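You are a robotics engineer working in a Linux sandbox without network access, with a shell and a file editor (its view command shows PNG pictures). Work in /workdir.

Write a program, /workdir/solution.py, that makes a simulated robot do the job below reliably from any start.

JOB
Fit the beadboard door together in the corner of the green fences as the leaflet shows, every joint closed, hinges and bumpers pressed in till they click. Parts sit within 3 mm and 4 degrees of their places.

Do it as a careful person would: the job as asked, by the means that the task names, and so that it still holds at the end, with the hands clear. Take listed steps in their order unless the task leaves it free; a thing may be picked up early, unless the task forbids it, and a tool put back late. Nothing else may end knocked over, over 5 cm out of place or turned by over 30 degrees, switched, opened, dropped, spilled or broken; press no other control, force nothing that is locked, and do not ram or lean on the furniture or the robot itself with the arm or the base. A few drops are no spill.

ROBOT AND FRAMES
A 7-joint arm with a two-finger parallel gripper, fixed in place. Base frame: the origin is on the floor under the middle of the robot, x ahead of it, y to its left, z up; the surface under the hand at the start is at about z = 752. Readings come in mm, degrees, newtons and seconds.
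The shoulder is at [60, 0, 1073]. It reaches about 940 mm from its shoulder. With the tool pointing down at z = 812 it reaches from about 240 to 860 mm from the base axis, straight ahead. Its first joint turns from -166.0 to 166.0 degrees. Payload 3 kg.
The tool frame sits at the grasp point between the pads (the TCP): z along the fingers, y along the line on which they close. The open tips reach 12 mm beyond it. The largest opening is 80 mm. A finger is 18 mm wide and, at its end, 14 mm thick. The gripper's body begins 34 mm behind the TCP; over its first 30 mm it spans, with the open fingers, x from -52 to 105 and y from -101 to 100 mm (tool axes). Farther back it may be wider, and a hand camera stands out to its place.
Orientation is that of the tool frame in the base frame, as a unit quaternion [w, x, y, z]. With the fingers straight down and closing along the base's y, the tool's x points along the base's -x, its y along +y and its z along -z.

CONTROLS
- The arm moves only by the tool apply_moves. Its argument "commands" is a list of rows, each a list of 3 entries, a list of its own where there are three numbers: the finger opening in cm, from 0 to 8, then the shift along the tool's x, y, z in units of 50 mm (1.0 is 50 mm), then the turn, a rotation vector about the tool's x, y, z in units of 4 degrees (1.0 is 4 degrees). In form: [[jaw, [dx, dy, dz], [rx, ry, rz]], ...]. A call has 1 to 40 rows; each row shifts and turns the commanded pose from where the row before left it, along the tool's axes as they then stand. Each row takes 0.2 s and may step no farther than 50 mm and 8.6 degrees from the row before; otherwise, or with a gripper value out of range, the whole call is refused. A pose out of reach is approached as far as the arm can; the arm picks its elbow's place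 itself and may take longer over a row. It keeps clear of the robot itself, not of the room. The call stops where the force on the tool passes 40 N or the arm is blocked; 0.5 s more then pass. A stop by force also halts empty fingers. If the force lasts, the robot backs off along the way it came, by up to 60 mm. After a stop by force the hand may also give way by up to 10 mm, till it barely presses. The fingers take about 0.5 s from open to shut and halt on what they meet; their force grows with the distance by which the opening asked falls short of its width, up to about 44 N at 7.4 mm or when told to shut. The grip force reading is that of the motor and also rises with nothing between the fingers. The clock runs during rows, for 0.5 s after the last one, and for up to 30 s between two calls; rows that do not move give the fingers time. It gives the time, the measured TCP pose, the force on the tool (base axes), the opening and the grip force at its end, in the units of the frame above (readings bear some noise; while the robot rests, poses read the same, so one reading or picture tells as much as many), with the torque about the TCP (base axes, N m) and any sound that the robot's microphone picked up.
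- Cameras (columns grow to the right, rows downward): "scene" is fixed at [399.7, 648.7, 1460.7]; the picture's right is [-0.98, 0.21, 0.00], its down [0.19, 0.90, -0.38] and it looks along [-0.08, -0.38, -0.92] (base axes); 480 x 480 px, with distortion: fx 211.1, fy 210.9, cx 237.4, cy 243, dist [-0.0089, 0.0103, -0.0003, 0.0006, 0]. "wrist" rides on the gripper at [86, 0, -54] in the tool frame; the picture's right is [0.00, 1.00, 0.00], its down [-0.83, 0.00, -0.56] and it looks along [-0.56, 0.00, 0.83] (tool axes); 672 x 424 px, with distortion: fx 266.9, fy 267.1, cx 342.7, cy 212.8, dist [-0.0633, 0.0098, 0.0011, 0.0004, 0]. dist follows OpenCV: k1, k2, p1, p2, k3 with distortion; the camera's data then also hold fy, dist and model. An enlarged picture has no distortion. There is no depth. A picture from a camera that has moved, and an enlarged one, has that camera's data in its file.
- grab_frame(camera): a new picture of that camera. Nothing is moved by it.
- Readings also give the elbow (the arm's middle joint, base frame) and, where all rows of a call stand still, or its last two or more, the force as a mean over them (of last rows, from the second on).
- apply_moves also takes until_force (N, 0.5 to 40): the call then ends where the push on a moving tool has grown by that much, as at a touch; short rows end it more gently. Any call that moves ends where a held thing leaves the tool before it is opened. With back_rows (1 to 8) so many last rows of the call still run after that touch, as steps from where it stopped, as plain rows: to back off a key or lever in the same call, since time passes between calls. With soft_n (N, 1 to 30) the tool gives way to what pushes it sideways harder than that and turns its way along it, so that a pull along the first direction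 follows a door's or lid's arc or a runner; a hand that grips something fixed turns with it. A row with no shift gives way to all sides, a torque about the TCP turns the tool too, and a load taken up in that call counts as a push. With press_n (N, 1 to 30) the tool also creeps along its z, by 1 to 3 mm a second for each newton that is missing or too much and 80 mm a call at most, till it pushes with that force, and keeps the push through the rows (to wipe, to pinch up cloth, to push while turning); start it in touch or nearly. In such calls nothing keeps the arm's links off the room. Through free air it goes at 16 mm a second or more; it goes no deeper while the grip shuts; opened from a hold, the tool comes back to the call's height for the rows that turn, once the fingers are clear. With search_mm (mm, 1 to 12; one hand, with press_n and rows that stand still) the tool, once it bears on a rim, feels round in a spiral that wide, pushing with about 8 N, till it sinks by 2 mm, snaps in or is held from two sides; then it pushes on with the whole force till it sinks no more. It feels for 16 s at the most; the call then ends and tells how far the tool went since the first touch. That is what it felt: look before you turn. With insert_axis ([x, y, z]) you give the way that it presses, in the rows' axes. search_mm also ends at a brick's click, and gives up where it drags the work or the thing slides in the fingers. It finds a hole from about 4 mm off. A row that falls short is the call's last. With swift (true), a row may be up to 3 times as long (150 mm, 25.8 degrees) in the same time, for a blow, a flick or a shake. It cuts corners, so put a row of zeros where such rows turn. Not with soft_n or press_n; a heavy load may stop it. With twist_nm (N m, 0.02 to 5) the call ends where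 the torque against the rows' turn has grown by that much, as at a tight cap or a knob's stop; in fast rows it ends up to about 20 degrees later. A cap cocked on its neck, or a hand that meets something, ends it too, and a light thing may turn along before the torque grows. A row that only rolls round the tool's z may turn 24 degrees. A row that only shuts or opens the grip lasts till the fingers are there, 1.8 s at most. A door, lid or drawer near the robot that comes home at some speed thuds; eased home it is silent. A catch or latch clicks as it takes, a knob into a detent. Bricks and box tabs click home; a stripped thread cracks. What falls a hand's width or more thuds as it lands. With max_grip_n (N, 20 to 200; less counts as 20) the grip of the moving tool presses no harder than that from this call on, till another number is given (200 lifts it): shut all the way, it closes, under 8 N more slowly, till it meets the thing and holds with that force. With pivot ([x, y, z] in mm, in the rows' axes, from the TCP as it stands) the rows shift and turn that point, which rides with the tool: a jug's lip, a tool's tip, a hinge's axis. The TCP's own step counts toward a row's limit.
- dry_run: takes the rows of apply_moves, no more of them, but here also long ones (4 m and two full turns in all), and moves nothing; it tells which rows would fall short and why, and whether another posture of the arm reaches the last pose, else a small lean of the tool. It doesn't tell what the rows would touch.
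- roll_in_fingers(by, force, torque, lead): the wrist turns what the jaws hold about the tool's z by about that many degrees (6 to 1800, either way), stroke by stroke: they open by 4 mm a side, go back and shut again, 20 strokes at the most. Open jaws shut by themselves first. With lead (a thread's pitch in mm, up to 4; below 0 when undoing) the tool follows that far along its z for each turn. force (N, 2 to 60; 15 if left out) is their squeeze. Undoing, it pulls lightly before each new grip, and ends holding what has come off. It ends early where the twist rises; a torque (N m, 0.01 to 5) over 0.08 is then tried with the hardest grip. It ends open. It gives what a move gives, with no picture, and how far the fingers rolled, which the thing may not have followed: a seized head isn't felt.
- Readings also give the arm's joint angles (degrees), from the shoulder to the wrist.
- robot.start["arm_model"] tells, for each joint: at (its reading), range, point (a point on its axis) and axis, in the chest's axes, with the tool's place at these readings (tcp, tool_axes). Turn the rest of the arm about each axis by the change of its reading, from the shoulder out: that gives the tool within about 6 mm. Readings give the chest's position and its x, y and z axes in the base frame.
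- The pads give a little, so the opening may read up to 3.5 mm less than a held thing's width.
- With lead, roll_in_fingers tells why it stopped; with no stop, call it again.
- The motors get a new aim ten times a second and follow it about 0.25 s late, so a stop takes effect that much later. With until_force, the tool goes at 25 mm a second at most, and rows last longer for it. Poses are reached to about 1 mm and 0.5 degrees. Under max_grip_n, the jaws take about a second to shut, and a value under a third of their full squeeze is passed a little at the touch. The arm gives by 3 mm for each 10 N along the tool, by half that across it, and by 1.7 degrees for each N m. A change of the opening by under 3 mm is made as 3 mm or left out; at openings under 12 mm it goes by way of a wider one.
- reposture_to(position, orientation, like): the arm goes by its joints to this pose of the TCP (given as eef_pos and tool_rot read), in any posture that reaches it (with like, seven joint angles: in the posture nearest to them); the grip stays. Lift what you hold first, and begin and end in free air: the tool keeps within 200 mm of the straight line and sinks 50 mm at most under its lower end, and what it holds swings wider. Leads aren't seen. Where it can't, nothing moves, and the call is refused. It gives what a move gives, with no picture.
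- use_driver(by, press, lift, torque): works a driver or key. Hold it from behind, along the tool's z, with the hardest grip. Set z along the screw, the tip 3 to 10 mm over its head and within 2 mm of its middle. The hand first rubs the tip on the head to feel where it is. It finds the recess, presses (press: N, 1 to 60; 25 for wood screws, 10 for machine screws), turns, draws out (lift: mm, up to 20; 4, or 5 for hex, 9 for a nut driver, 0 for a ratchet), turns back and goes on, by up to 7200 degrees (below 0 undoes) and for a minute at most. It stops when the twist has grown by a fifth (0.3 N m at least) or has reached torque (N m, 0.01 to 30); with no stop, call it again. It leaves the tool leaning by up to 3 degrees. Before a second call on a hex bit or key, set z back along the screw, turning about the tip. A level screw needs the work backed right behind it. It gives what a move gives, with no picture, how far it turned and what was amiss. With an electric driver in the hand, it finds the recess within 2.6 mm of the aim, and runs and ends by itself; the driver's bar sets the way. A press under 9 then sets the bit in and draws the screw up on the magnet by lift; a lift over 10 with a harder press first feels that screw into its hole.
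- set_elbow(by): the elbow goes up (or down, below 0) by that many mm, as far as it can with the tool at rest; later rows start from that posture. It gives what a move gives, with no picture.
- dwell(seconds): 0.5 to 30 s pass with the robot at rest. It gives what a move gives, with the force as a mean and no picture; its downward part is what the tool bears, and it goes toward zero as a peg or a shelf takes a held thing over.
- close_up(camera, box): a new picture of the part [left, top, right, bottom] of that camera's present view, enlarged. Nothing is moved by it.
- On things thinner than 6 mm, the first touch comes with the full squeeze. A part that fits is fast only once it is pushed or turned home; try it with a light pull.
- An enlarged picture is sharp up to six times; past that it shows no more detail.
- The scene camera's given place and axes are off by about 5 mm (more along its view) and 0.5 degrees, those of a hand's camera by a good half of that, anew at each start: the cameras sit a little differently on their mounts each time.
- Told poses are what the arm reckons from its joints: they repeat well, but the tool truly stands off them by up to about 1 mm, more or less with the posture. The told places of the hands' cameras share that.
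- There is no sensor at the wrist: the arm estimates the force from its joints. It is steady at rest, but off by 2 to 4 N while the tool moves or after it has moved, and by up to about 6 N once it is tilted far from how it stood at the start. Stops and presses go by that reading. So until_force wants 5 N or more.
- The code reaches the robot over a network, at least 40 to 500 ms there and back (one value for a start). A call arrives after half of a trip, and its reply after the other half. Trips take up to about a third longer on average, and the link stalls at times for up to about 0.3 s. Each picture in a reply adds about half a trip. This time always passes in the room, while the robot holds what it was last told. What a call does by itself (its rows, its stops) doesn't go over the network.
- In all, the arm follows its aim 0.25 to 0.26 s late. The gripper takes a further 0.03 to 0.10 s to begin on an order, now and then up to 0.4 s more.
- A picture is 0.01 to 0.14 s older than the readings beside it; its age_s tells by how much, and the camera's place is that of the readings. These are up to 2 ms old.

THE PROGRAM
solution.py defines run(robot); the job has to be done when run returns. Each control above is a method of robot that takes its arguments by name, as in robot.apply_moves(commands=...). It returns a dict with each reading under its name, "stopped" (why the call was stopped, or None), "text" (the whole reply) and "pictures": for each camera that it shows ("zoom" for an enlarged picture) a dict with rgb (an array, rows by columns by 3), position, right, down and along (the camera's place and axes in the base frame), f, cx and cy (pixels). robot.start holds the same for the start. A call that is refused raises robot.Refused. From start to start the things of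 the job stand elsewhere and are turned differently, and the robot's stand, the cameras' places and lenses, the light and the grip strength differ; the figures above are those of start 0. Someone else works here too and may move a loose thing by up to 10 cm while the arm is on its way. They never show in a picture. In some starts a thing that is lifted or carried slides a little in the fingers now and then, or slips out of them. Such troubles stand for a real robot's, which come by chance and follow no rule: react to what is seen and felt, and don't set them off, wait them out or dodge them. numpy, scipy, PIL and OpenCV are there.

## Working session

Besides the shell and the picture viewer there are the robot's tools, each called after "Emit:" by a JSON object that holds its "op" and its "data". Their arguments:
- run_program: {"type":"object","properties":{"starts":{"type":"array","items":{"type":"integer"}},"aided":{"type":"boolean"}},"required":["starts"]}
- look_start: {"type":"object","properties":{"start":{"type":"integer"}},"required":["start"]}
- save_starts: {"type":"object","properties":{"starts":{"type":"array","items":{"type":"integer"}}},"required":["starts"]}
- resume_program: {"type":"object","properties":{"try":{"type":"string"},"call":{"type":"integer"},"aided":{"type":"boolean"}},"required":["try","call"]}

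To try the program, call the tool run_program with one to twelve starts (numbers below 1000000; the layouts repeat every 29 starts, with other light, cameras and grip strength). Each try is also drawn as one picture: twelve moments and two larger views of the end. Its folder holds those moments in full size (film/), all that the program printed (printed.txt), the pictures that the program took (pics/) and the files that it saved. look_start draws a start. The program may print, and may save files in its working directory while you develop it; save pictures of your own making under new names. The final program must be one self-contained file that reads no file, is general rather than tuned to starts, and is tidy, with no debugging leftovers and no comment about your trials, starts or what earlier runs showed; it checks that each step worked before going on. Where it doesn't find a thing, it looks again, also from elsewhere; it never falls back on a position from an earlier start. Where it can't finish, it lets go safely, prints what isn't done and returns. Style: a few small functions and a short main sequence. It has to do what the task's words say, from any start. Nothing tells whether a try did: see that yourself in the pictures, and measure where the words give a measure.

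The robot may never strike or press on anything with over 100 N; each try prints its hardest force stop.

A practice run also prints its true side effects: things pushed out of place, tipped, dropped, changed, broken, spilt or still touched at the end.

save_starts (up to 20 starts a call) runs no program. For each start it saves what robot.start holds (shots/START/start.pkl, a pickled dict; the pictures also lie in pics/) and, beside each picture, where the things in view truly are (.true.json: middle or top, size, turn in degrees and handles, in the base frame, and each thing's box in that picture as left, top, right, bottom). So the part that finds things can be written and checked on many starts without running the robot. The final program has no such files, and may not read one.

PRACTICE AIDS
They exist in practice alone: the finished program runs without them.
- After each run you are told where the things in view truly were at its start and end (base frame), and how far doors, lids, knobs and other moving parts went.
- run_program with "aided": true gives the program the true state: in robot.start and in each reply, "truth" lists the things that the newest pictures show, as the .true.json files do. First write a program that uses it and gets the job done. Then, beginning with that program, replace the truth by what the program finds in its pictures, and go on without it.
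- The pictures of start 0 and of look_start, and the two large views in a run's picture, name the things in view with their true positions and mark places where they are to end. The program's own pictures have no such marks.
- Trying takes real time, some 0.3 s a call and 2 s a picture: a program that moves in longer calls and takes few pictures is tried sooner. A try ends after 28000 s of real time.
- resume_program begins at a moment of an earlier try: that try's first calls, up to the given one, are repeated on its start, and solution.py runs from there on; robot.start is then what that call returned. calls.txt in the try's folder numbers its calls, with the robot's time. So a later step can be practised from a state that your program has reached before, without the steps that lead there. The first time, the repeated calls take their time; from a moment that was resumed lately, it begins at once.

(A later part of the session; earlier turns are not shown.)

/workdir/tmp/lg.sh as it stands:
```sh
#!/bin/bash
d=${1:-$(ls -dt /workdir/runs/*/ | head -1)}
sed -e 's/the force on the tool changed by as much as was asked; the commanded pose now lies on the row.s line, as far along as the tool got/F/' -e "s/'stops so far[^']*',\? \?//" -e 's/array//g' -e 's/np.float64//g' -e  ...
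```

View /workdir/tmp/m1.png

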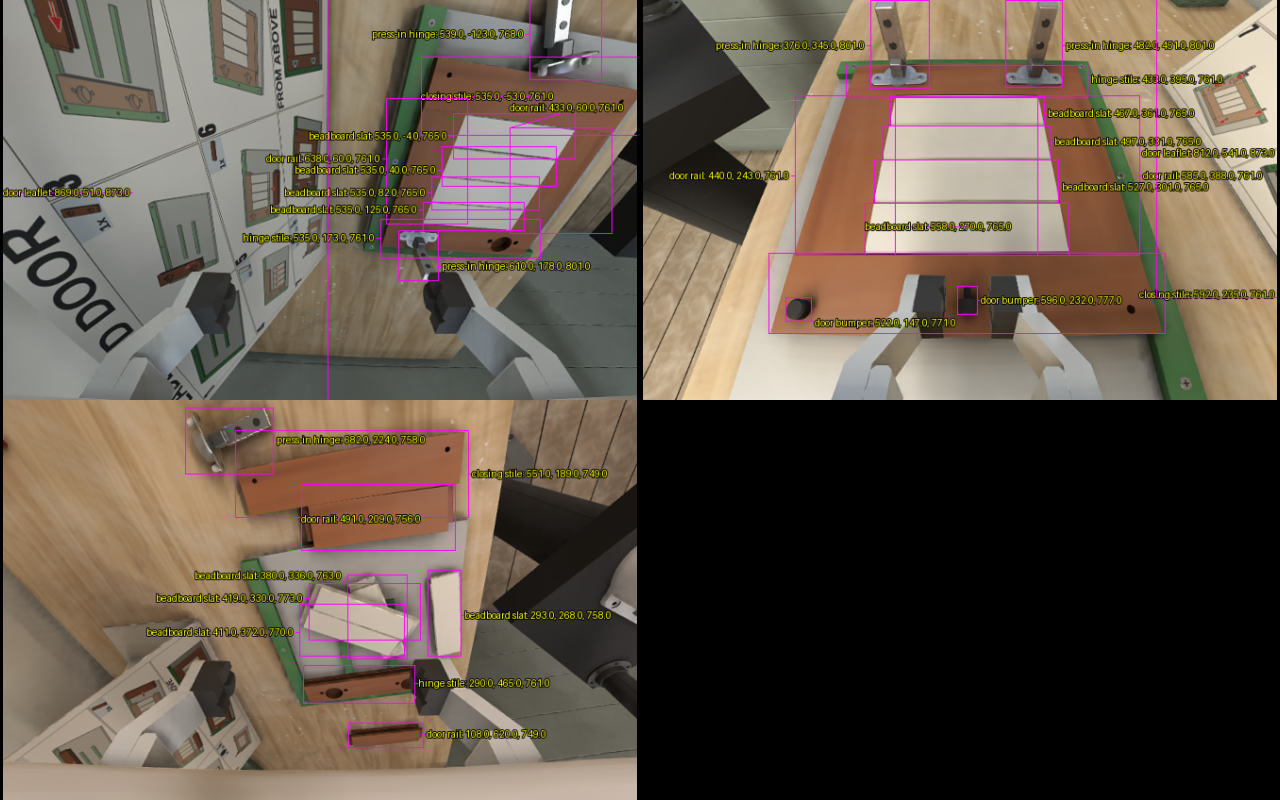

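Emit:
{"op": "run_program", "data": {"starts": [718,821,1027], "aided": true}}

```text
start 718: the program ran to its end; ended at 948 s after 604 calls; force stops 1, the hardest at 40 N; side effects: none; picture: runs/041_start718/film.png
truly, at the start (base frame, mm): hinge stile middle [554.0, 282.0, 749.0], turned -95.0 degrees; closing stile middle [503.0, -189.0, 749.0], turned 92.0 degrees; door rail middle [550.0, 370.0, 749.0], turned -92.0 degrees; door rail middle [522.0, -283.0, 749.0], turned 83.0 degrees; beadboard slat middle [506.0, 454.0, 746.0], turned -97.0 degrees; beadboard slat middle [465.0, -358.0, 746.0], turned -90.0 degrees; beadboard slat middle [508.0, 583.0, 746.0], turned -146.0 degrees; beadboard slat middle [810.0, 409.0, 746.0], turned 11.0 degrees; press-in hinge middle [568.0, -449.0, 758.0], turned -40.0 degrees; press-in hinge middle [721.0, -250.0, 758.0], turned 49.0 degrees
truly, at the end (base frame, mm): hinge stile middle [535.0, 173.0, 761.0], turned -90.0 degrees; closing stile middle [535.0, -53.0, 761.0], turned 90.0 degrees; door rail middle [638.0, 60.0, 761.0], turned 180.0 degrees; door rail middle [433.0, 60.0, 761.0], turned 0.0 degrees; beadboard slat middle [536.0, 82.0, 765.0], turned 90.0 degrees; beadboard slat middle [535.0, 39.0, 765.0], turned 90.0 degrees; beadboard slat middle [536.0, 125.0, 765.0], turned 90.0 degrees; beadboard slat middle [535.0, -3.0, 765.0], turned -90.0 degrees; press-in hinge middle [460.0, 178.0, 801.0], turned -90.0 degrees; press-in hinge middle [610.0, 178.0, 801.0], turned -90.0 degrees; door bumper middle [423.0, -64.0, 771.0], turned -105.0 degrees; door bumper middle [647.0, -65.0, 771.0], turned -163.0 degrees; door leaflet middle [869.0, 51.0, 873.0], turned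 -85.0 degrees
The door is fitted together.

start 821: the program ran to its end; ended at 1305 s after 738 calls; force stops 0; side effects: none; picture: runs/041_start821/film.png
truly, at the start (base frame, mm): hinge stile middle [320.0, 464.0, 749.0], turned -46.0 degrees; closing stile middle [681.0, 137.0, 749.0], turned 139.0 degrees; door rail middle [245.0, 497.0, 749.0], turned -43.0 degrees; door rail middle [702.0, 25.0, 749.0], turned 126.0 degrees; beadboard slat middle [162.0, 536.0, 746.0], turned -49.0 degrees; beadboard slat middle [759.0, -30.0, 746.0], turned -45.0 degrees; beadboard slat middle [567.0, 559.0, 746.0], turned -141.0 degrees; beadboard slat middle [211.0, 706.0, 746.0], turned -32.0 degrees; press-in hinge middle [863.0, -26.0, 758.0], turned 45.0 degrees; press-in hinge middle [887.0, 195.0, 758.0], turned 35.0 degrees; door bumper middle [540.0, 42.0, 746.0], turned -62.0 degrees; door bumper middle [834.0, 141.0, 746.0], turned -70.0 degrees
truly, at the end (base frame, mm): hinge stile middle [433.0, 395.0, 761.0], turned -45.0 degrees; closing stile middle [592.0, 235.0, 761.0], turned 135.0 degrees; door rail middle [585.0, 388.0, 761.0], turned -135.0 degrees; door rail middle [440.0, 243.0, 761.0], turned 45.0 degrees; beadboard slat middle [497.0, 331.0, 765.0], turned 135.0 degrees; beadboard slat middle [527.0, 301.0, 765.0], turned -45.0 degrees; beadboard slat middle [558.0, 270.0, 765.0], turned 135.0 degrees; beadboard slat middle [467.0, 361.0, 765.0], turned -45.0 degrees; press-in hinge middle [482.0, 451.0, 801.0], turned -45.0 degrees; press-in hinge middle [376.0, 345.0, 801.0], turned -45.0 degrees; door bumper middle [522.0, 148.0, 771.0], turned -67.0 degrees; door bumper middle [596.0, 231.0, 777.0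], turned 45.0 degrees; door leaflet middle [812.0, 541.0, 873.0], turned -40.0 degrees; bumper holder middle [776.0, -111.0, 748.0], turned 45.0 degrees
Stopped: the bumper does not click into its hole. Not done: bumper 2, closing the joints.

start 1027: the program ran to its end; ended at 1203 s after 730 calls; force stops 0; side effects: none; picture: runs/041_start1027/film.png
truly, at the start (base frame, mm): hinge stile middle [207.0, 530.0, 749.0], turned -48.0 degrees; closing stile middle [529.0, 208.0, 749.0], turned 138.0 degrees; door rail middle [108.0, 620.0, 749.0], turned -46.0 degrees; door rail middle [765.0, 362.0, 749.0], turned 33.0 degrees; beadboard slat middle [14.0, 632.0, 746.0], turned 129.0 degrees; beadboard slat middle [810.0, 76.0, 746.0], turned -158.0 degrees; beadboard slat middle [365.0, 687.0, 746.0], turned 44.0 degrees; beadboard slat middle [62.0, 794.0, 746.0], turned 132.0 degrees; press-in hinge middle [592.0, 39.0, 758.0], turned -79.0 degrees; press-in hinge middle [682.0, 224.0, 758.0], turned -126.0 degrees; door bumper middle [679.0, 81.0, 746.0], turned 59.0 degrees; door bumper middle [659.0, 123.0, 746.0], turned 165.0 degrees; door leaflet middle [568.0, 738.0, 873.0], turned -50.0 degrees
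truly, at the end (base frame, mm): hinge stile middle [291.0, 466.0, 761.0], turned -45.0 degrees; closing stile middle [451.0, 306.0, 761.0], turned 135.0 degrees; door rail middle [299.0, 313.0, 761.0], turned 45.0 degrees; door rail middle [444.0, 459.0, 761.0], turned -135.0 degrees; beadboard slat middle [386.0, 372.0, 765.0], turned -45.0 degrees; beadboard slat middle [356.0, 402.0, 765.0], turned 135.0 degrees; beadboard slat middle [326.0, 432.0, 765.0], turned -45.0 degrees; beadboard slat middle [416.0, 341.0, 765.0], turned -45.0 degrees; press-in hinge middle [235.0, 416.0, 801.0], turned -45.0 degrees; press-in hinge middle [341.0, 522.0, 801.0], turned -45.0 degrees; door bumper middle [380.0, 218.0, 771.0], turned -60.0 degrees; door bumper middle [538.0, 377.0, 771.0], turned -149.0 degrees; door leaflet middle [568.0, 738.0, 873.0], turned -50.0 degrees
The door is fitted together.
```

```bash
cd /workdir && ls runs | tail -40 && cat build.sh && cat tmp/odd.sh && wc -l src/*.py tmp/dbg.py
```

```text
037_start30
037_start31
037_start35
037_start38
037_start39
037_start40
037_start42
037_start43
037_start44
037_start47
038_start58
038_start61
038_start62
038_start63
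038_start65
038_start66
038_start70
038_start74
040_start100
040_start1027
040_start203
040_start306
040_start409
040_start512
040_start615
040_start718
040_start821
040_start924
041_start1027
041_start718
041_start821
#!/bin/bash
# build.sh [extra files...]
cd /workdir
{ cat src/core.py; printf '\n\n'; cat src/vision.py src/bench.py; for f in src/hands.py src/job.py; do [ -f $f ] && cat $f; done; for f in "$@"; do cat $f; done; } > solution.py
python3 -m pyflakes solution.py 2>/dev/null | head; python3 -c "import ast;ast.parse(open('solution.py').read())"; wc -l solution.py
#!/bin/bash
# unusual lines of the logs
for d in /workdir/runs/$1*; do echo "# $(basename $d) clicks $(grep -c 'clicked True' $d/log.txt) $(grep -c DONE $d/log.txt) taps $(grep ' enter' $d/log.txt | awk '{printf "%s ",$3}') $(tail -1 $d/log.txt)"; /workdir/tmp/lg.sh $d | awk '/^==/{h=$0} /STOP|NOT|FAILED|False|Trouble|Error|thud|drag|LOST|SEEK/{if(h){print h;h=""}; print}' | cut -c1-${2:-170} | uniq | head -${3:-14}; done
  194 src/bench.py
  393 src/core.py
  287 src/hands.py
  213 src/job.py
  359 src/vision.py
  169 tmp/dbg.py
 1615 total
```

```bash
cd /workdir && cat src/core.py src/job.py
```

```text
"""Fits the beadboard door together in the corner of the green fences.

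The hand camera is calibrated on the fences' screws, and the parts are found by fitting their outlines to its pictures.
The boards are laid down and pushed home in the leaflet's order; then the hinges and bumpers are pressed in.
"""
import collections
import contextlib
import copy
import functools
import itertools

import cv2
import numpy as np
from scipy import ndimage, optimize
from scipy.spatial import ConvexHull
from scipy.spatial.transform import Rotation

# The bench frame has its origin on the table under the inner corner of the fences. X runs along the
# fence of the first rail, the door lies toward -Y, and Z is up. Lengths are in mm, angles in degrees.
TABLE_GUESS = 740.0
BOARD_Z, STRIP_Z, FENCE_Z, SCREW_Z, DOOR_Z = 12.0, 18.5, 21.0, 21.7, 31.0
BOARD = (-24, 324, -290, 24)
FENCES = [(-24, 324, 0, 24), (-24, 0, -290, 0)]
STRIPS = [(60, 218, -102, -86), (60, 218, -186, -170)]
SCREWS = np.array([(-12, 12), (150.2, 12), (309.6, 12), (-12, -130.4), (-12, -269.9)])
JIG_MIDDLE = np.array([150.0, -133.0, BOARD_Z])
SHOULDER = np.array([60.0, 0.0, 1073.0])
CAMERA_MOUNT = np.array([86.0, 0.0, -54.0])
ARM_LENGTH, WRIST_BACK, WRIST_SIDE = 712.0, 207.0, 88.0
TIP, FINGER_HALF = 12.4, 9.3
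OPEN = 80.0


class Trouble(Exception):
    """A step that did not work."""


# ---------------------------------------------------------------- geometry

def turn(axis, degrees):
    return Rotation.from_euler(axis, degrees, degrees=True).as_matrix()


def wrap(degrees, period=360.0):
    return (degrees + period / 2) % period - period / 2


def unit(degrees):
    return np.array([np.cos(np.radians(degrees)), np.sin(np.radians(degrees)), 0.0])


def bearing(vector):
    return np.degrees(np.arctan2(vector[1], vector[0]))


def up(height):
    return np.array([0.0, 0.0, height])


class Frame:
    """A rigid placement: axes R at the point p."""

    def __init__(self, p=(0, 0, 0), R=np.eye(3)):
        self.p, self.R = np.array(p, float), np.array(R, float)

    @staticmethod
    def flat(x, y, z, yaw):
        return Frame((x, y, z), turn("z", yaw))

    def __call__(self, points):
        return np.asarray(points, float) @ self.R.T + self.p

    def __matmul__(self, other):
        return Frame(self(other.p), self.R @ other.R)

    def inverse(self):
        return Frame(-self.p @ self.R, self.R.T)

    def shifted(self, by):
        return Frame(self.p + by, self.R)

    def at(self, z):
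        return Frame((*self.p[:2], z), self.R)

    def nudged(self, shift, rotation):
        """Shifted and turned (a rotation vector) about its own origin, in the outer axes."""
        return Frame(self.p + shift, Rotation.from_rotvec(rotation, degrees=True).as_matrix() @ self.R)

    def toward(self, other, share):
        rotation = Rotation.from_matrix(other.R @ self.R.T).as_rotvec(True)
        return self.nudged(share * (other.p - self.p), share * rotation)

    @property
    def yaw(self):
        return bearing(self.R[:, 0])


FLIP = np.diag([-1.0, 1.0, -1.0])


def tool_pose(p, heading, lean=0.0, roll=0.0):
    """The hand camera looks toward the heading; with a lean above 0 the wrist tips that way too."""
    return Frame(p, turn("ZYX", [heading, lean, roll]) @ FLIP)


def tool_angles(pose):
    return Rotation.from_matrix(pose.R @ FLIP).as_euler("ZYX", degrees=True)


def camera_pose(target, heading, distance, lean, slant):
    """A tool pose whose camera sees the target at that distance, the ray slanted from the vertical."""
    pose = tool_pose((0, 0, 0), heading, lean)
    ray = unit(heading) * np.sin(np.radians(slant)) - up(np.cos(np.radians(slant)))
    return pose.shifted(target - distance * ray - pose(CAMERA_MOUNT))


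# ---------------------------------------------------------------- pictures

class View:
    """A picture with its camera placed in the bench frame."""

    def __init__(self, picture, bench=Frame(), mount=Frame()):
        self.rgb = picture["rgb"].astype(np.float32)
        self.told = Frame(picture["position"], np.c_[picture["right"], picture["down"], picture["along"]])
        self.focal = np.array([picture["f"], picture.get("fy", picture["f"])])
        self.centre = np.array([picture["cx"], picture["cy"]])
        self.dist = np.array(picture.get("dist", np.zeros(5)))
        self.place(bench, mount)

    def place(self, bench, mount):
        self.camera = bench.inverse() @ self.told @ mount

    def project(self, points):
        local = (np.asarray(points, float) - self.camera.p) @ self.camera.R
        depth = np.maximum(local[..., 2], 1e-3)
        x, y = local[..., 0] / depth, local[..., 1] / depth
        r2 = np.minimum(x * x + y * y, 4.0)
        k1, k2, p1, p2, k3 = self.dist
        k = 1 + r2 * (k1 + r2 * (k2 + r2 * k3))
        bent = [x * k + 2 * p1 * x * y + p2 * (r2 + 2 * x * x), y * k + p1 * (r2 + 2 * y * y) + 2 * p2 * x * y]
        return np.clip(np.stack(bent, -1) * self.focal + self.centre, -2e4, 2e4)

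    def sample(self, image, pixels, outside=0.0):
        pixels = pixels.astype(np.float32)
        return cv2.remap(image, pixels[..., 0], pixels[..., 1], cv2.INTER_LINEAR, borderValue=(outside,) * 4)


class Plan:
    """A level grid on which pictures are laid out as seen from above."""

    def __init__(self, area, pitch):
        self.pitch, self.corner = pitch, np.array([area[0], area[2]], float)
        self.x, self.y = np.meshgrid(np.arange(area[0], area[1], pitch), np.arange(area[2], area[3], pitch))

    def points(self, z):
        return np.stack([self.x, self.y, np.full(self.x.shape, float(z))], -1)

    def draw(self, view, image, z, outside=0.0):
        return view.sample(image, view.project(self.points(z)), outside)

    def place_of(self, column, row):
        return self.corner + np.array([column, row]) * self.pitch


def inside(x, y, boxes):
    return np.any([(x >= a) & (x <= b) & (y >= c) & (y <= d) for a, b, c, d in boxes], axis=0)


def greenness(rgb):
    return np.clip((rgb[..., 1] - np.maximum(rgb[..., 0], rgb[..., 2])) / (rgb[..., 1] + 8) / 0.15, 0, 1)


# ---------------------------------------------------------------- the arm

class Arm:
    """Moves the tool in the bench frame and keeps track of the commanded pose."""

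    def __init__(self, robot):
        self.robot, self.reading = robot, robot.start
        self.bench, self.mount = Frame(), Frame()
        self.aim_in_base, self.jaw = self.pose, OPEN
        self.heard, self.view = "", None

    @property
    def pose(self):
        w, x, y, z = self.reading["tool_rot"]
        return self.bench.inverse() @ Frame(self.reading["eef_pos"], Rotation.from_quat([x, y, z, w]).as_matrix())

    @property
    def aim(self):
        return self.bench.inverse() @ self.aim_in_base

    @property
    def width(self):
        return self.reading["gripper_width"]

    @property
    def force(self):
        return np.array(self.reading["contact_force"]) @ self.bench.R

    @property
    def shoulder(self):
        return self.bench.inverse()(SHOULDER)

    def outward(self, point):
        return bearing(point - self.shoulder)

    def radius(self, point):
        return np.linalg.norm((point - self.shoulder)[:2])

    def wrist_state(self, pose):
        """Bearing and radius from the shoulder, height, and the tool's angles within the wrist's range."""
        heading, lean, roll = tool_angles(pose)
        outward = wrap(self.outward(pose.p) + self.bench.yaw) - self.bench.yaw
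        return np.array([outward, self.radius(pose.p), pose.p[2], wrap(heading - outward - 45) + 45, lean, roll])

    def between(self, a, b, step, turn_step=8.0):
        """Poses from a to b: on a line if they are close, else round the shoulder and within the wrist's range."""
        start, end = self.wrist_state(a), self.wrist_state(b)
        change, length = end - start, np.linalg.norm(b.p - a.p)
        swings = abs(change[0]) > 100
        if swings:
            length = np.linalg.norm([np.radians(change[0]) * max(start[1], end[1]), change[1], change[2]])
        angle = np.hypot(abs(change[0] + change[3]) + abs(change[5]), change[4])
        count = int(max(1, np.ceil(length / step), np.ceil(angle / turn_step)))
        poses = []
        for t in np.arange(1, count + 1) / count:
            outward, radius, z, heading, lean, roll = start + t * change
            swing = self.shoulder * (1, 1, 0) + radius * unit(outward) + up(z)
            poses.append(tool_pose(swing if swings else a.p + t * (b.p - a.p), outward + heading, lean, roll))
        return poses

    def rows(self, poses):
        steps = [a.inverse() @ b for a, b in zip([self.aim] + poses, poses)]
        return [[self.jaw / 10, (s.p / 50).tolist(), (Rotation.from_matrix(s.R).as_rotvec(True) / 4).tolist()]
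                for s in steps]

    def path(self, goals, step, turn_step=8.0):
        return [p for a, b in zip([self.aim] + goals, goals) for p in self.between(a, b, step, turn_step)]

    def within_reach(self, pose):
        """A quick test by the arm's length and the wrist's range."""
        span = self.shoulder - pose((0, 0, -WRIST_BACK))
        along = span @ pose.R[:, 2]
        stretch = np.hypot(along, np.sqrt(span @ span - along ** 2) - WRIST_SIDE)
        return stretch < ARM_LENGTH and abs(self.wrist_state(pose)[3] - 45) < 162

    def can_follow(self, *goals):
        poses = self.path(list(goals), 400, 60)
        return "would fall short" not in self.robot.dry_run(commands=self.rows(poses))

    def move(self, *goals, jaw=None, step=45.0, rest=0, **options):
        """Goes through the goals, and tells why it stopped early, if it did."""
        self.jaw = self.jaw if jaw is None else float(np.clip(jaw, 0, OPEN))
        poses = self.path(list(goals), step)
        poses += [poses[-1] if poses else self.aim] * rest
        for first in range(0, len(poses), 40):
            part = poses[first:first + 40]
            self.reading = self.robot.apply_moves(commands=self.rows(part), **options)
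            self.heard += self.reading["text"]
            self.aim_in_base = self.bench @ part[-1]
            free, miss = np.linalg.norm(self.force) < 8, np.linalg.norm(self.pose.p - self.aim.p)
            if self.reading["stopped"] or (free and miss > 6):
                self.aim_in_base = self.bench @ self.pose
                return self.reading["stopped"] or "the pose was not reached"
        if np.linalg.norm(self.force) < 4:
            self.aim_in_base = self.bench @ self.aim.toward(self.pose, 0.3)
        return None

    def rise(self, height):
        self.move(self.aim.shifted(up(height)), rest=2)

    def straighten(self):
        """Brings the elbow back on top, from where it drifts as the arm swings. The hand must be in free air."""
        if abs(self.reading["joint angles"][2]) > 35:
            outward, _, _, heading, _, _ = self.wrist_state(self.pose)
            like = [outward + self.bench.yaw, 0, 0, 120, 0, 60, -heading]
            with contextlib.suppress(self.robot.Refused):
                self.reading = self.robot.reposture_to(position=self.reading["eef_pos"],
                                                       orientation=self.reading["tool_rot"], like=like)
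                self.aim_in_base = self.bench @ self.pose

    def picture(self):
        self.view = View(self.robot.grab_frame(camera="wrist")["pictures"]["wrist"], self.bench, self.mount)
        return self.view

    def enlarge(self, points):
        """A close-up of these points, which the last picture must show from the present pose."""
        pixels, size = self.view.project(points), np.array(self.view.rgb.shape[1::-1])
        half = size / 2 * np.clip((np.ptp(pixels, axis=0) / size).max(), 1 / 6, 1)
        middle = np.clip((pixels.min(0) + pixels.max(0)) / 2, half, size - half)
        reply = self.robot.close_up(camera="wrist", box=[*(middle - half), *(middle + half)])
        return View(reply["pictures"]["zoom"], self.bench, self.mount)


# ---------------------------------------------------------------- the jig and the camera's mount

# (target's X and Y, heading from outward, distance, lean, slant)
JIG_VIEWS = [(150, -133, -80, 320, 20, 4), (150, -133, 0, 400, 25, 2), (150, -133, 0, 300, -5, 24),
             (150, -133, 90, 330, 25, 0), (390, -133, 135, 400, 24, 2), (150, -133, 170, 350, 10, 12),
             (-90, -133, 90, 400, 24, 2), (150, -133, 45, 300, 34, -10), (-12, -200, 170, 150, 5, 17),
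             (-12, -200, 90, 150, 20, 12), (-12, -200, 0, 150, 10, 25), (-12, -200, -90, 150, 20, 12)]


def match_jig(view):
    """The score and the rough frame of the best match of the jig's green pattern in a picture."""
    plan = Plan((-500, 1200, -1000, 1000), 6)
    green = plan.draw(view, greenness(view.rgb), TABLE_GUESS + 18)
    offsets = Plan((-240, 241, -240, 241), 6).points(0)
    best = (-1.0, None)
    for yaw in range(-180, 180, 3):
        x, y, _ = np.moveaxis(offsets @ turn("z", yaw) + JIG_MIDDLE, -1, 0)
        painted = inside(x, y, FENCES + STRIPS)
        bare = inside(x, y, [BOARD]) & ~painted
        kernel = (painted / painted.sum() - bare / bare.sum()).astype(np.float32)
        _, score, _, cell = cv2.minMaxLoc(cv2.filter2D(green, -1, kernel, borderType=cv2.BORDER_CONSTANT))
        if score > best[0]:
            middle = Frame.flat(*plan.place_of(*cell), TABLE_GUESS, yaw)
            best = (score, middle @ Frame(-JIG_MIDDLE * (1, 1, 0)))
    return best


def find_screws(view):
    """(index, pixel) of the fence screws: small spots with green all round."""
    plan = Plan((-80, 380, -340, 80), 0.5)
    rgb = plan.draw(view, view.rgb, SCREW_Z)
    tint = (rgb[..., 1] - (rgb[..., 0] + rgb[..., 2]) / 2) / (rgb.mean(-1) + 10)
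    green = greenness(rgb) > 0.8
    if not green.any():
        return []
    _, _, stats, centres = cv2.connectedComponentsWithStats((tint < np.median(tint[green]) / 2).astype(np.uint8))
    found = []
    for (_, _, w, h, area), centre in zip(stats, centres):
        place = plan.place_of(*centre)
        index = np.linalg.norm(SCREWS - place, axis=1).argmin()
        if 80 < area < 350 and max(w, h) < 26 and np.linalg.norm(SCREWS[index] - place) < 40:
            found.append((index, view.project([*place, SCREW_Z])))
    return found


def calibrate(arm, views):
    """Solves the jig's frame and the camera's true place on the hand from the screws in several views."""
    sightings = [(view, find_screws(view)) for view in views]
    sightings = [(view, seen) for view, seen in sightings if seen]
    if sum(len(seen) for _, seen in sightings) < 14:
        return False

    def frames(x):
        return arm.bench @ Frame.flat(*x[:4]), Frame().nudged(x[4:7], x[7:])

    def misfit(x):
        errors = [x[4:7] / 20, x[7:] / 2]
        for view, seen in sightings:
            view.place(*frames(x))
            errors += [view.project([*SCREWS[index], SCREW_Z]) - pixel for index, pixel in seen]
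        return np.concatenate(errors)

    fit = optimize.least_squares(misfit, np.zeros(10), loss="soft_l1", f_scale=0.4)
    if np.median(np.abs(fit.fun)) > 0.5:
        return False
    arm.bench, arm.mount = frames(fit.x)
    for view in views:
        view.place(arm.bench, arm.mount)
    return True


def find_jig(arm):
    """Sets a rough bench frame, from the first pictures or else from a look round."""
    views = [View(picture) for picture in arm.robot.start["pictures"].values()]
    arm.move(arm.aim.at(max(arm.aim.p[2], TABLE_GUESS + 310)))
    for way in (0, 45, 90, -45, -90, 0):
        score, frame = max(map(match_jig, views), key=lambda match: match[0])
        if score > 0.3:
            arm.bench = frame
            return
        arm.move(tool_pose(SHOULDER + 480 * unit(way) + up(60), way + 90, 20), rest=2)
        views = [arm.picture()]
    raise Trouble("the green fences are not in sight")


def measure_jig(arm):
    """Calibrates on the jig, and returns the colour of its white board."""
    views = []
    for x, y, heading, distance, lean, slant in JIG_VIEWS * 2:
        target = np.array([x, y, FENCE_Z])
        arm.move(camera_pose(target, arm.outward(JIG_MIDDLE) + heading, distance, lean, slant), rest=2)
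        views.append(arm.picture())
        if distance >= 300:
            arm.straighten()
        if len(views) >= len(JIG_VIEWS) and calibrate(arm, views):
            board = np.array(spots(range(20, 300, 20), (-50, -135, -230), BOARD_Z))[None]
            return np.median([view.sample(view.rgb, view.project(board))[0] for view in views[:4]], axis=(0, 1))
    raise Trouble("the fences are not seen well enough")


# ---------------------------------------------------------------- the boards

# A board is laid down at an offset from its slot and then pushed: (heading, opening, force, fingertip height).
Board = collections.namedtuple("Board", "name shape slot offset tips pushes")
BOARDS = [
    Board("hinge stile", HINGE_STILE, Frame.flat(27, -130, BOARD_Z, 0), (3, -14, 0), 10.5,
          [(90, 20, 12, 15), (180, 80, 12, 21)]),
    Board("first rail", RAIL, Frame.flat(140, -27, BOARD_Z, -90), (22, -3, 0), 10.5,
          [(90, 80, 10, 21), (180, 10, 25, 15)]),
    *[Board(f"slat {k + 1}", SLAT, Frame.flat(75.7 + 42.6 * k, -130, STRIP_Z, 0), (20, -20, 0), 2.5,
            [(180, 80, 8, 21 if k < 3 else 20), (90, 0, 20, 15)]) for k in range(4)],
    Board("second rail", RAIL, Frame.flat(140, -233, BOARD_Z, 90), (22, -29, 0), 4.0,
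          [(180, 10, 20, 15), (90, 80, 25, 15)]),
    Board("closing stile", CLOSING_STILE, Frame.flat(253, -130, BOARD_Z, 180), (30, -14, 0), 4.0,
          [(90, 10, 10, 15), (180, 80, 30, 15)]),
]


def in_slot(thing, slot):
    askew = wrap(thing.frame.yaw - slot.yaw, thing.shape.period)
    return np.linalg.norm(thing.frame.p - slot.p) < 2.5 and abs(askew) < 2


def measure(bench, things, slots, least_score=0.5):
    """Renews the places of things in the jig from above, and tells whether all lie in their slots."""
    if not bench.go_over(np.mean([slot.p for slot in slots], axis=0), 260):
        raise Trouble("there is no way to a view of the door")
    overhead = bench.look()
    for thing, slot in zip(things, slots):
        sight = overhead.past(bench.others(thing))
        frames = [Frame.flat(*thing.frame.p[:2], slot.p[2], thing.frame.yaw)]
        frames += [slot.shifted((x, -y, 0)) for x, y in itertools.product((0, 8, 16), repeat=2)]
        fits = [sight.fit(thing.shape, frame, 5) for frame in frames] + [sight.fit(thing.shape, slot, 1)]
        if thing in bench.loose or thing.shape is HINGE_STILE:  # nothing keeps it from sliding far out
            fits += sight.search(thing.shape, slot.p + (40, -40, 0), 45, [slot.yaw])
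        seen = max(fits, key=lambda fit: fit.score + 0.1 * in_slot(fit, slot))  # closed joints show few edges
        thing.frame, thing.score = seen.frame, seen.score
    return all(thing.score > least_score and in_slot(thing, slot) for thing, slot in zip(things, slots))


def push_home(bench, board, thing):
    """Pushes the board into its slot, harder each time, and tells whether it is then seen there."""
    for extra in (0, 3, 6, 8):
        for heading, opening, force, tips in board.pushes:
            if not push(bench, thing, board.slot, heading, opening, force + extra, tips) and not extra:
                break
        if measure(bench, [thing], [board.slot]):
            return True
    return False


def fit_board(bench, board):
    targets = [board.slot.nudged(board.offset, up(yaw)) for yaw in range(0, 360, board.shape.period)]
    for _ in range(3):
        thing = bring(bench, board.shape, board.tips, targets)
        if push_home(bench, board, thing):
            bench.loose.remove(thing)
            bench.built.append(thing)
            return
        bench.look_for(thing)
    raise Trouble(f"the {board.name} does not go home")


def door_is_closed(bench):
    """Looks whether the stiles and rails, which hold the slats between them, are in their slots."""
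    frame = [(thing, board.slot) for thing, board in zip(bench.built, BOARDS) if board.shape is not SLAT]
    return measure(bench, *zip(*frame), 0.3)


def push_outer_boards(bench):
    if not in_slot(bench.built[0], BOARDS[0].slot):
        push(bench, bench.built[0], BOARDS[0].slot, *BOARDS[0].pushes[0])
    for thing, board in list(zip(bench.built, BOARDS))[-2:]:
        for stroke in board.pushes:
            push(bench, thing, board.slot, *stroke)


def close_joints(bench):
    door_is_closed(bench)
    for _ in range(3):
        push_outer_boards(bench)
        if door_is_closed(bench):
            return
    raise Trouble("not every board is seen in its slot")


# ---------------------------------------------------------------- the hinges and bumpers

# A fitting is laid on the door first, and taken again there in a slanted grip that lets it be turned upright.
Fitting = collections.namedtuple("Fitting", "shape lying stage tips hold opening width least_score hover entry top")
HINGES = Fitting(HINGE, HINGE_LYING, Frame.flat(175, -130, DOOR_Z, 0), 2.0,
                 tool_pose((20, 0, 15.6), 0, 48), 34, 17.6, 0.6, 31, 11.5, (-9, 0, 69.5))
BUMPERS = Fitting(BUMPER, BUMPER_LYING, Frame.flat(262, -130, DOOR_Z, 0), 1.2,
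                  tool_pose((7.95, 0, 14.2), 0, 62), 26, 11.5, 0.25, 13, 7.8, (0, 0, 4.8))
# (name, fitting, index of its stile among the boards, its seat on that stile)
SEATS = [(f"hinge {k + 1}", HINGES, 0, Frame((*CUPS[k], 19))) for k in range(2)]
SEATS += [(f"bumper {k + 1}", BUMPERS, -1, Frame.flat(*BUMPER_HOLES[k], 22.7, 180 - 90 * k)) for k in range(2)]
TAPS = [np.zeros(3)] + [radius * unit(way) for radius, step in ((1.2, 60), (2.3, 30), (3.4, 20))
                        for way in range(180, 540, step)]


def hold_slanted(bench, fitting):
    grasp = Grasp(0, 0, fitting.hold, Thing(fitting.shape, fitting.hold.inverse()), fitting.opening, fitting.width)
    for _ in range(6):
        thing = bring(bench, fitting.shape, fitting.tips, [fitting.stage.nudged(0, up(yaw)) for yaw in (0, -12, 12)])
        lies_well = abs(thing.frame.yaw) < 25 and thing.frame.R[2, 2] > 0.99
        has_room = bench.fits(thing.frame @ grasp.pose, grasp.opening, -1, thing)
        if lies_well and has_room and try_grasp(bench, thing, grasp, 4):
            return
    raise Trouble(f"the {fitting.shape.name} could not be taken in the slanted grip")


def sits_true(bench, fitting):
    """Whether a close-up shows the fitting where it should be in the fingers."""
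    thing = bench.held.moved(bench.arm.pose @ bench.held.frame)
    bench.look()
    sight = bench.look(thing.surroundings)
    seen = sight.fit(thing.shape, thing.frame, 2, ALL_WAYS)
    right, down, away = (seen.frame(fitting.lying.p) - thing.frame(fitting.lying.p)) @ sight.view.camera.R
    return (seen.score > fitting.least_score and np.hypot(right, down) < 3.5 and abs(away) < 9
            and seen.frame.R[2, 0] > np.cos(np.radians(7)))


def enter(arm, seated, entry):
    """Taps round, first next to where the fitting has sunk most, till it goes into its hole."""
    if arm.move(seated.shifted(up(entry + 3)), until_force=8, step=5):
        return False
    taps, lowest = list(TAPS), entry - 1
    while taps:
        shift = taps.pop(0)
        arm.move(seated.shifted(shift + up(entry + 3)), rest=1)
        arm.move(seated.shifted(shift + up(entry - 7)), until_force=6, step=1)
        height = arm.pose.p[2] - seated.p[2]
        if height < entry - 3 or arm.width < 5:
            return True
        if height < lowest - 0.6:
            taps, lowest = sorted(taps + [shift], key=lambda tap: np.linalg.norm(tap - shift)), height
        arm.move(arm.aim.at(max(seated.p[2] + entry, arm.pose.p[2]) + 3))
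    return False


def press(bench, top):
    """Presses on this point with the shut fingers, and tells whether a click has been heard."""
    arm, pose = bench.arm, tool_pose(top + up(TIP), 135)
    arm.move(arm.aim.at(max(arm.aim.p[2], top[2] + 35)), rest=1)
    arm.jaw = 0
    if bench.travel(pose.shifted(up(HOVER))):
        for force in (30, 38):
            if "snap" not in arm.heard:
                arm.move(pose.shifted(up(10)), until_force=8)
                arm.move(pose.shifted(up(-14)), until_force=force, step=1.5)
                arm.move(arm.pose.shifted(up(4)))
        arm.rise(HOVER)
    return "snap" in arm.heard


def fit_fitting(bench, fitting, index, hole):
    arm, stile = bench.arm, bench.built[:len(BOARDS)][index]
    for _ in range(6):
        if not door_is_closed(bench):
            push_outer_boards(bench)
        measure(bench, [stile], [BOARDS[index].slot])
        seat = stile.frame @ hole @ fitting.lying.inverse()
        hold_slanted(bench, fitting)
        if not carry(bench, seat.shifted(up(fitting.entry + fitting.hover))):
            continue
        arm.heard = ""
        if not sits_true(bench, fitting) or not enter(arm, seat @ fitting.hold, fitting.entry):
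            lay(bench, fitting.stage)
            continue
        thing = let_go(bench, 12)
        if press(bench, (stile.frame @ hole)(fitting.top)):
            bench.loose.remove(thing)
            bench.built.append(thing.moved(seat))
            return
        bench.look_for(thing)
    raise Trouble(f"the {fitting.shape.name} does not click into its hole")


# ---------------------------------------------------------------- the job

def set_up(arm):
    find_jig(arm)
    bench = Workbench(arm, measure_jig(arm))
    bench.find_leaflet()
    bench.survey()
    return bench


def give_up(arm, bench):
    """Sets down what is held and lifts the hand clear."""
    if bench and bench.held:
        arm.move(arm.aim.at(TIP), until_force=7, step=4)
        let_go(bench)
    arm.rise(40)


def run(robot):
    steps = [(board.name, fit_board, board) for board in BOARDS]
    steps += [(name, fit_fitting, *seat) for name, *seat in SEATS] + [("closing the joints", close_joints)]
    arm, bench = Arm(robot), None
    try:
        bench = set_up(arm)
        while steps:
            _, action, *details = steps[0]
            action(bench, *details)
            del steps[0]
        print("The door is fitted together.")
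    except (Trouble, robot.Refused) as trouble:
        give_up(arm, bench)
        print(f"Stopped: {trouble}. Not done: {', '.join(step[0] for step in steps)}.")
```

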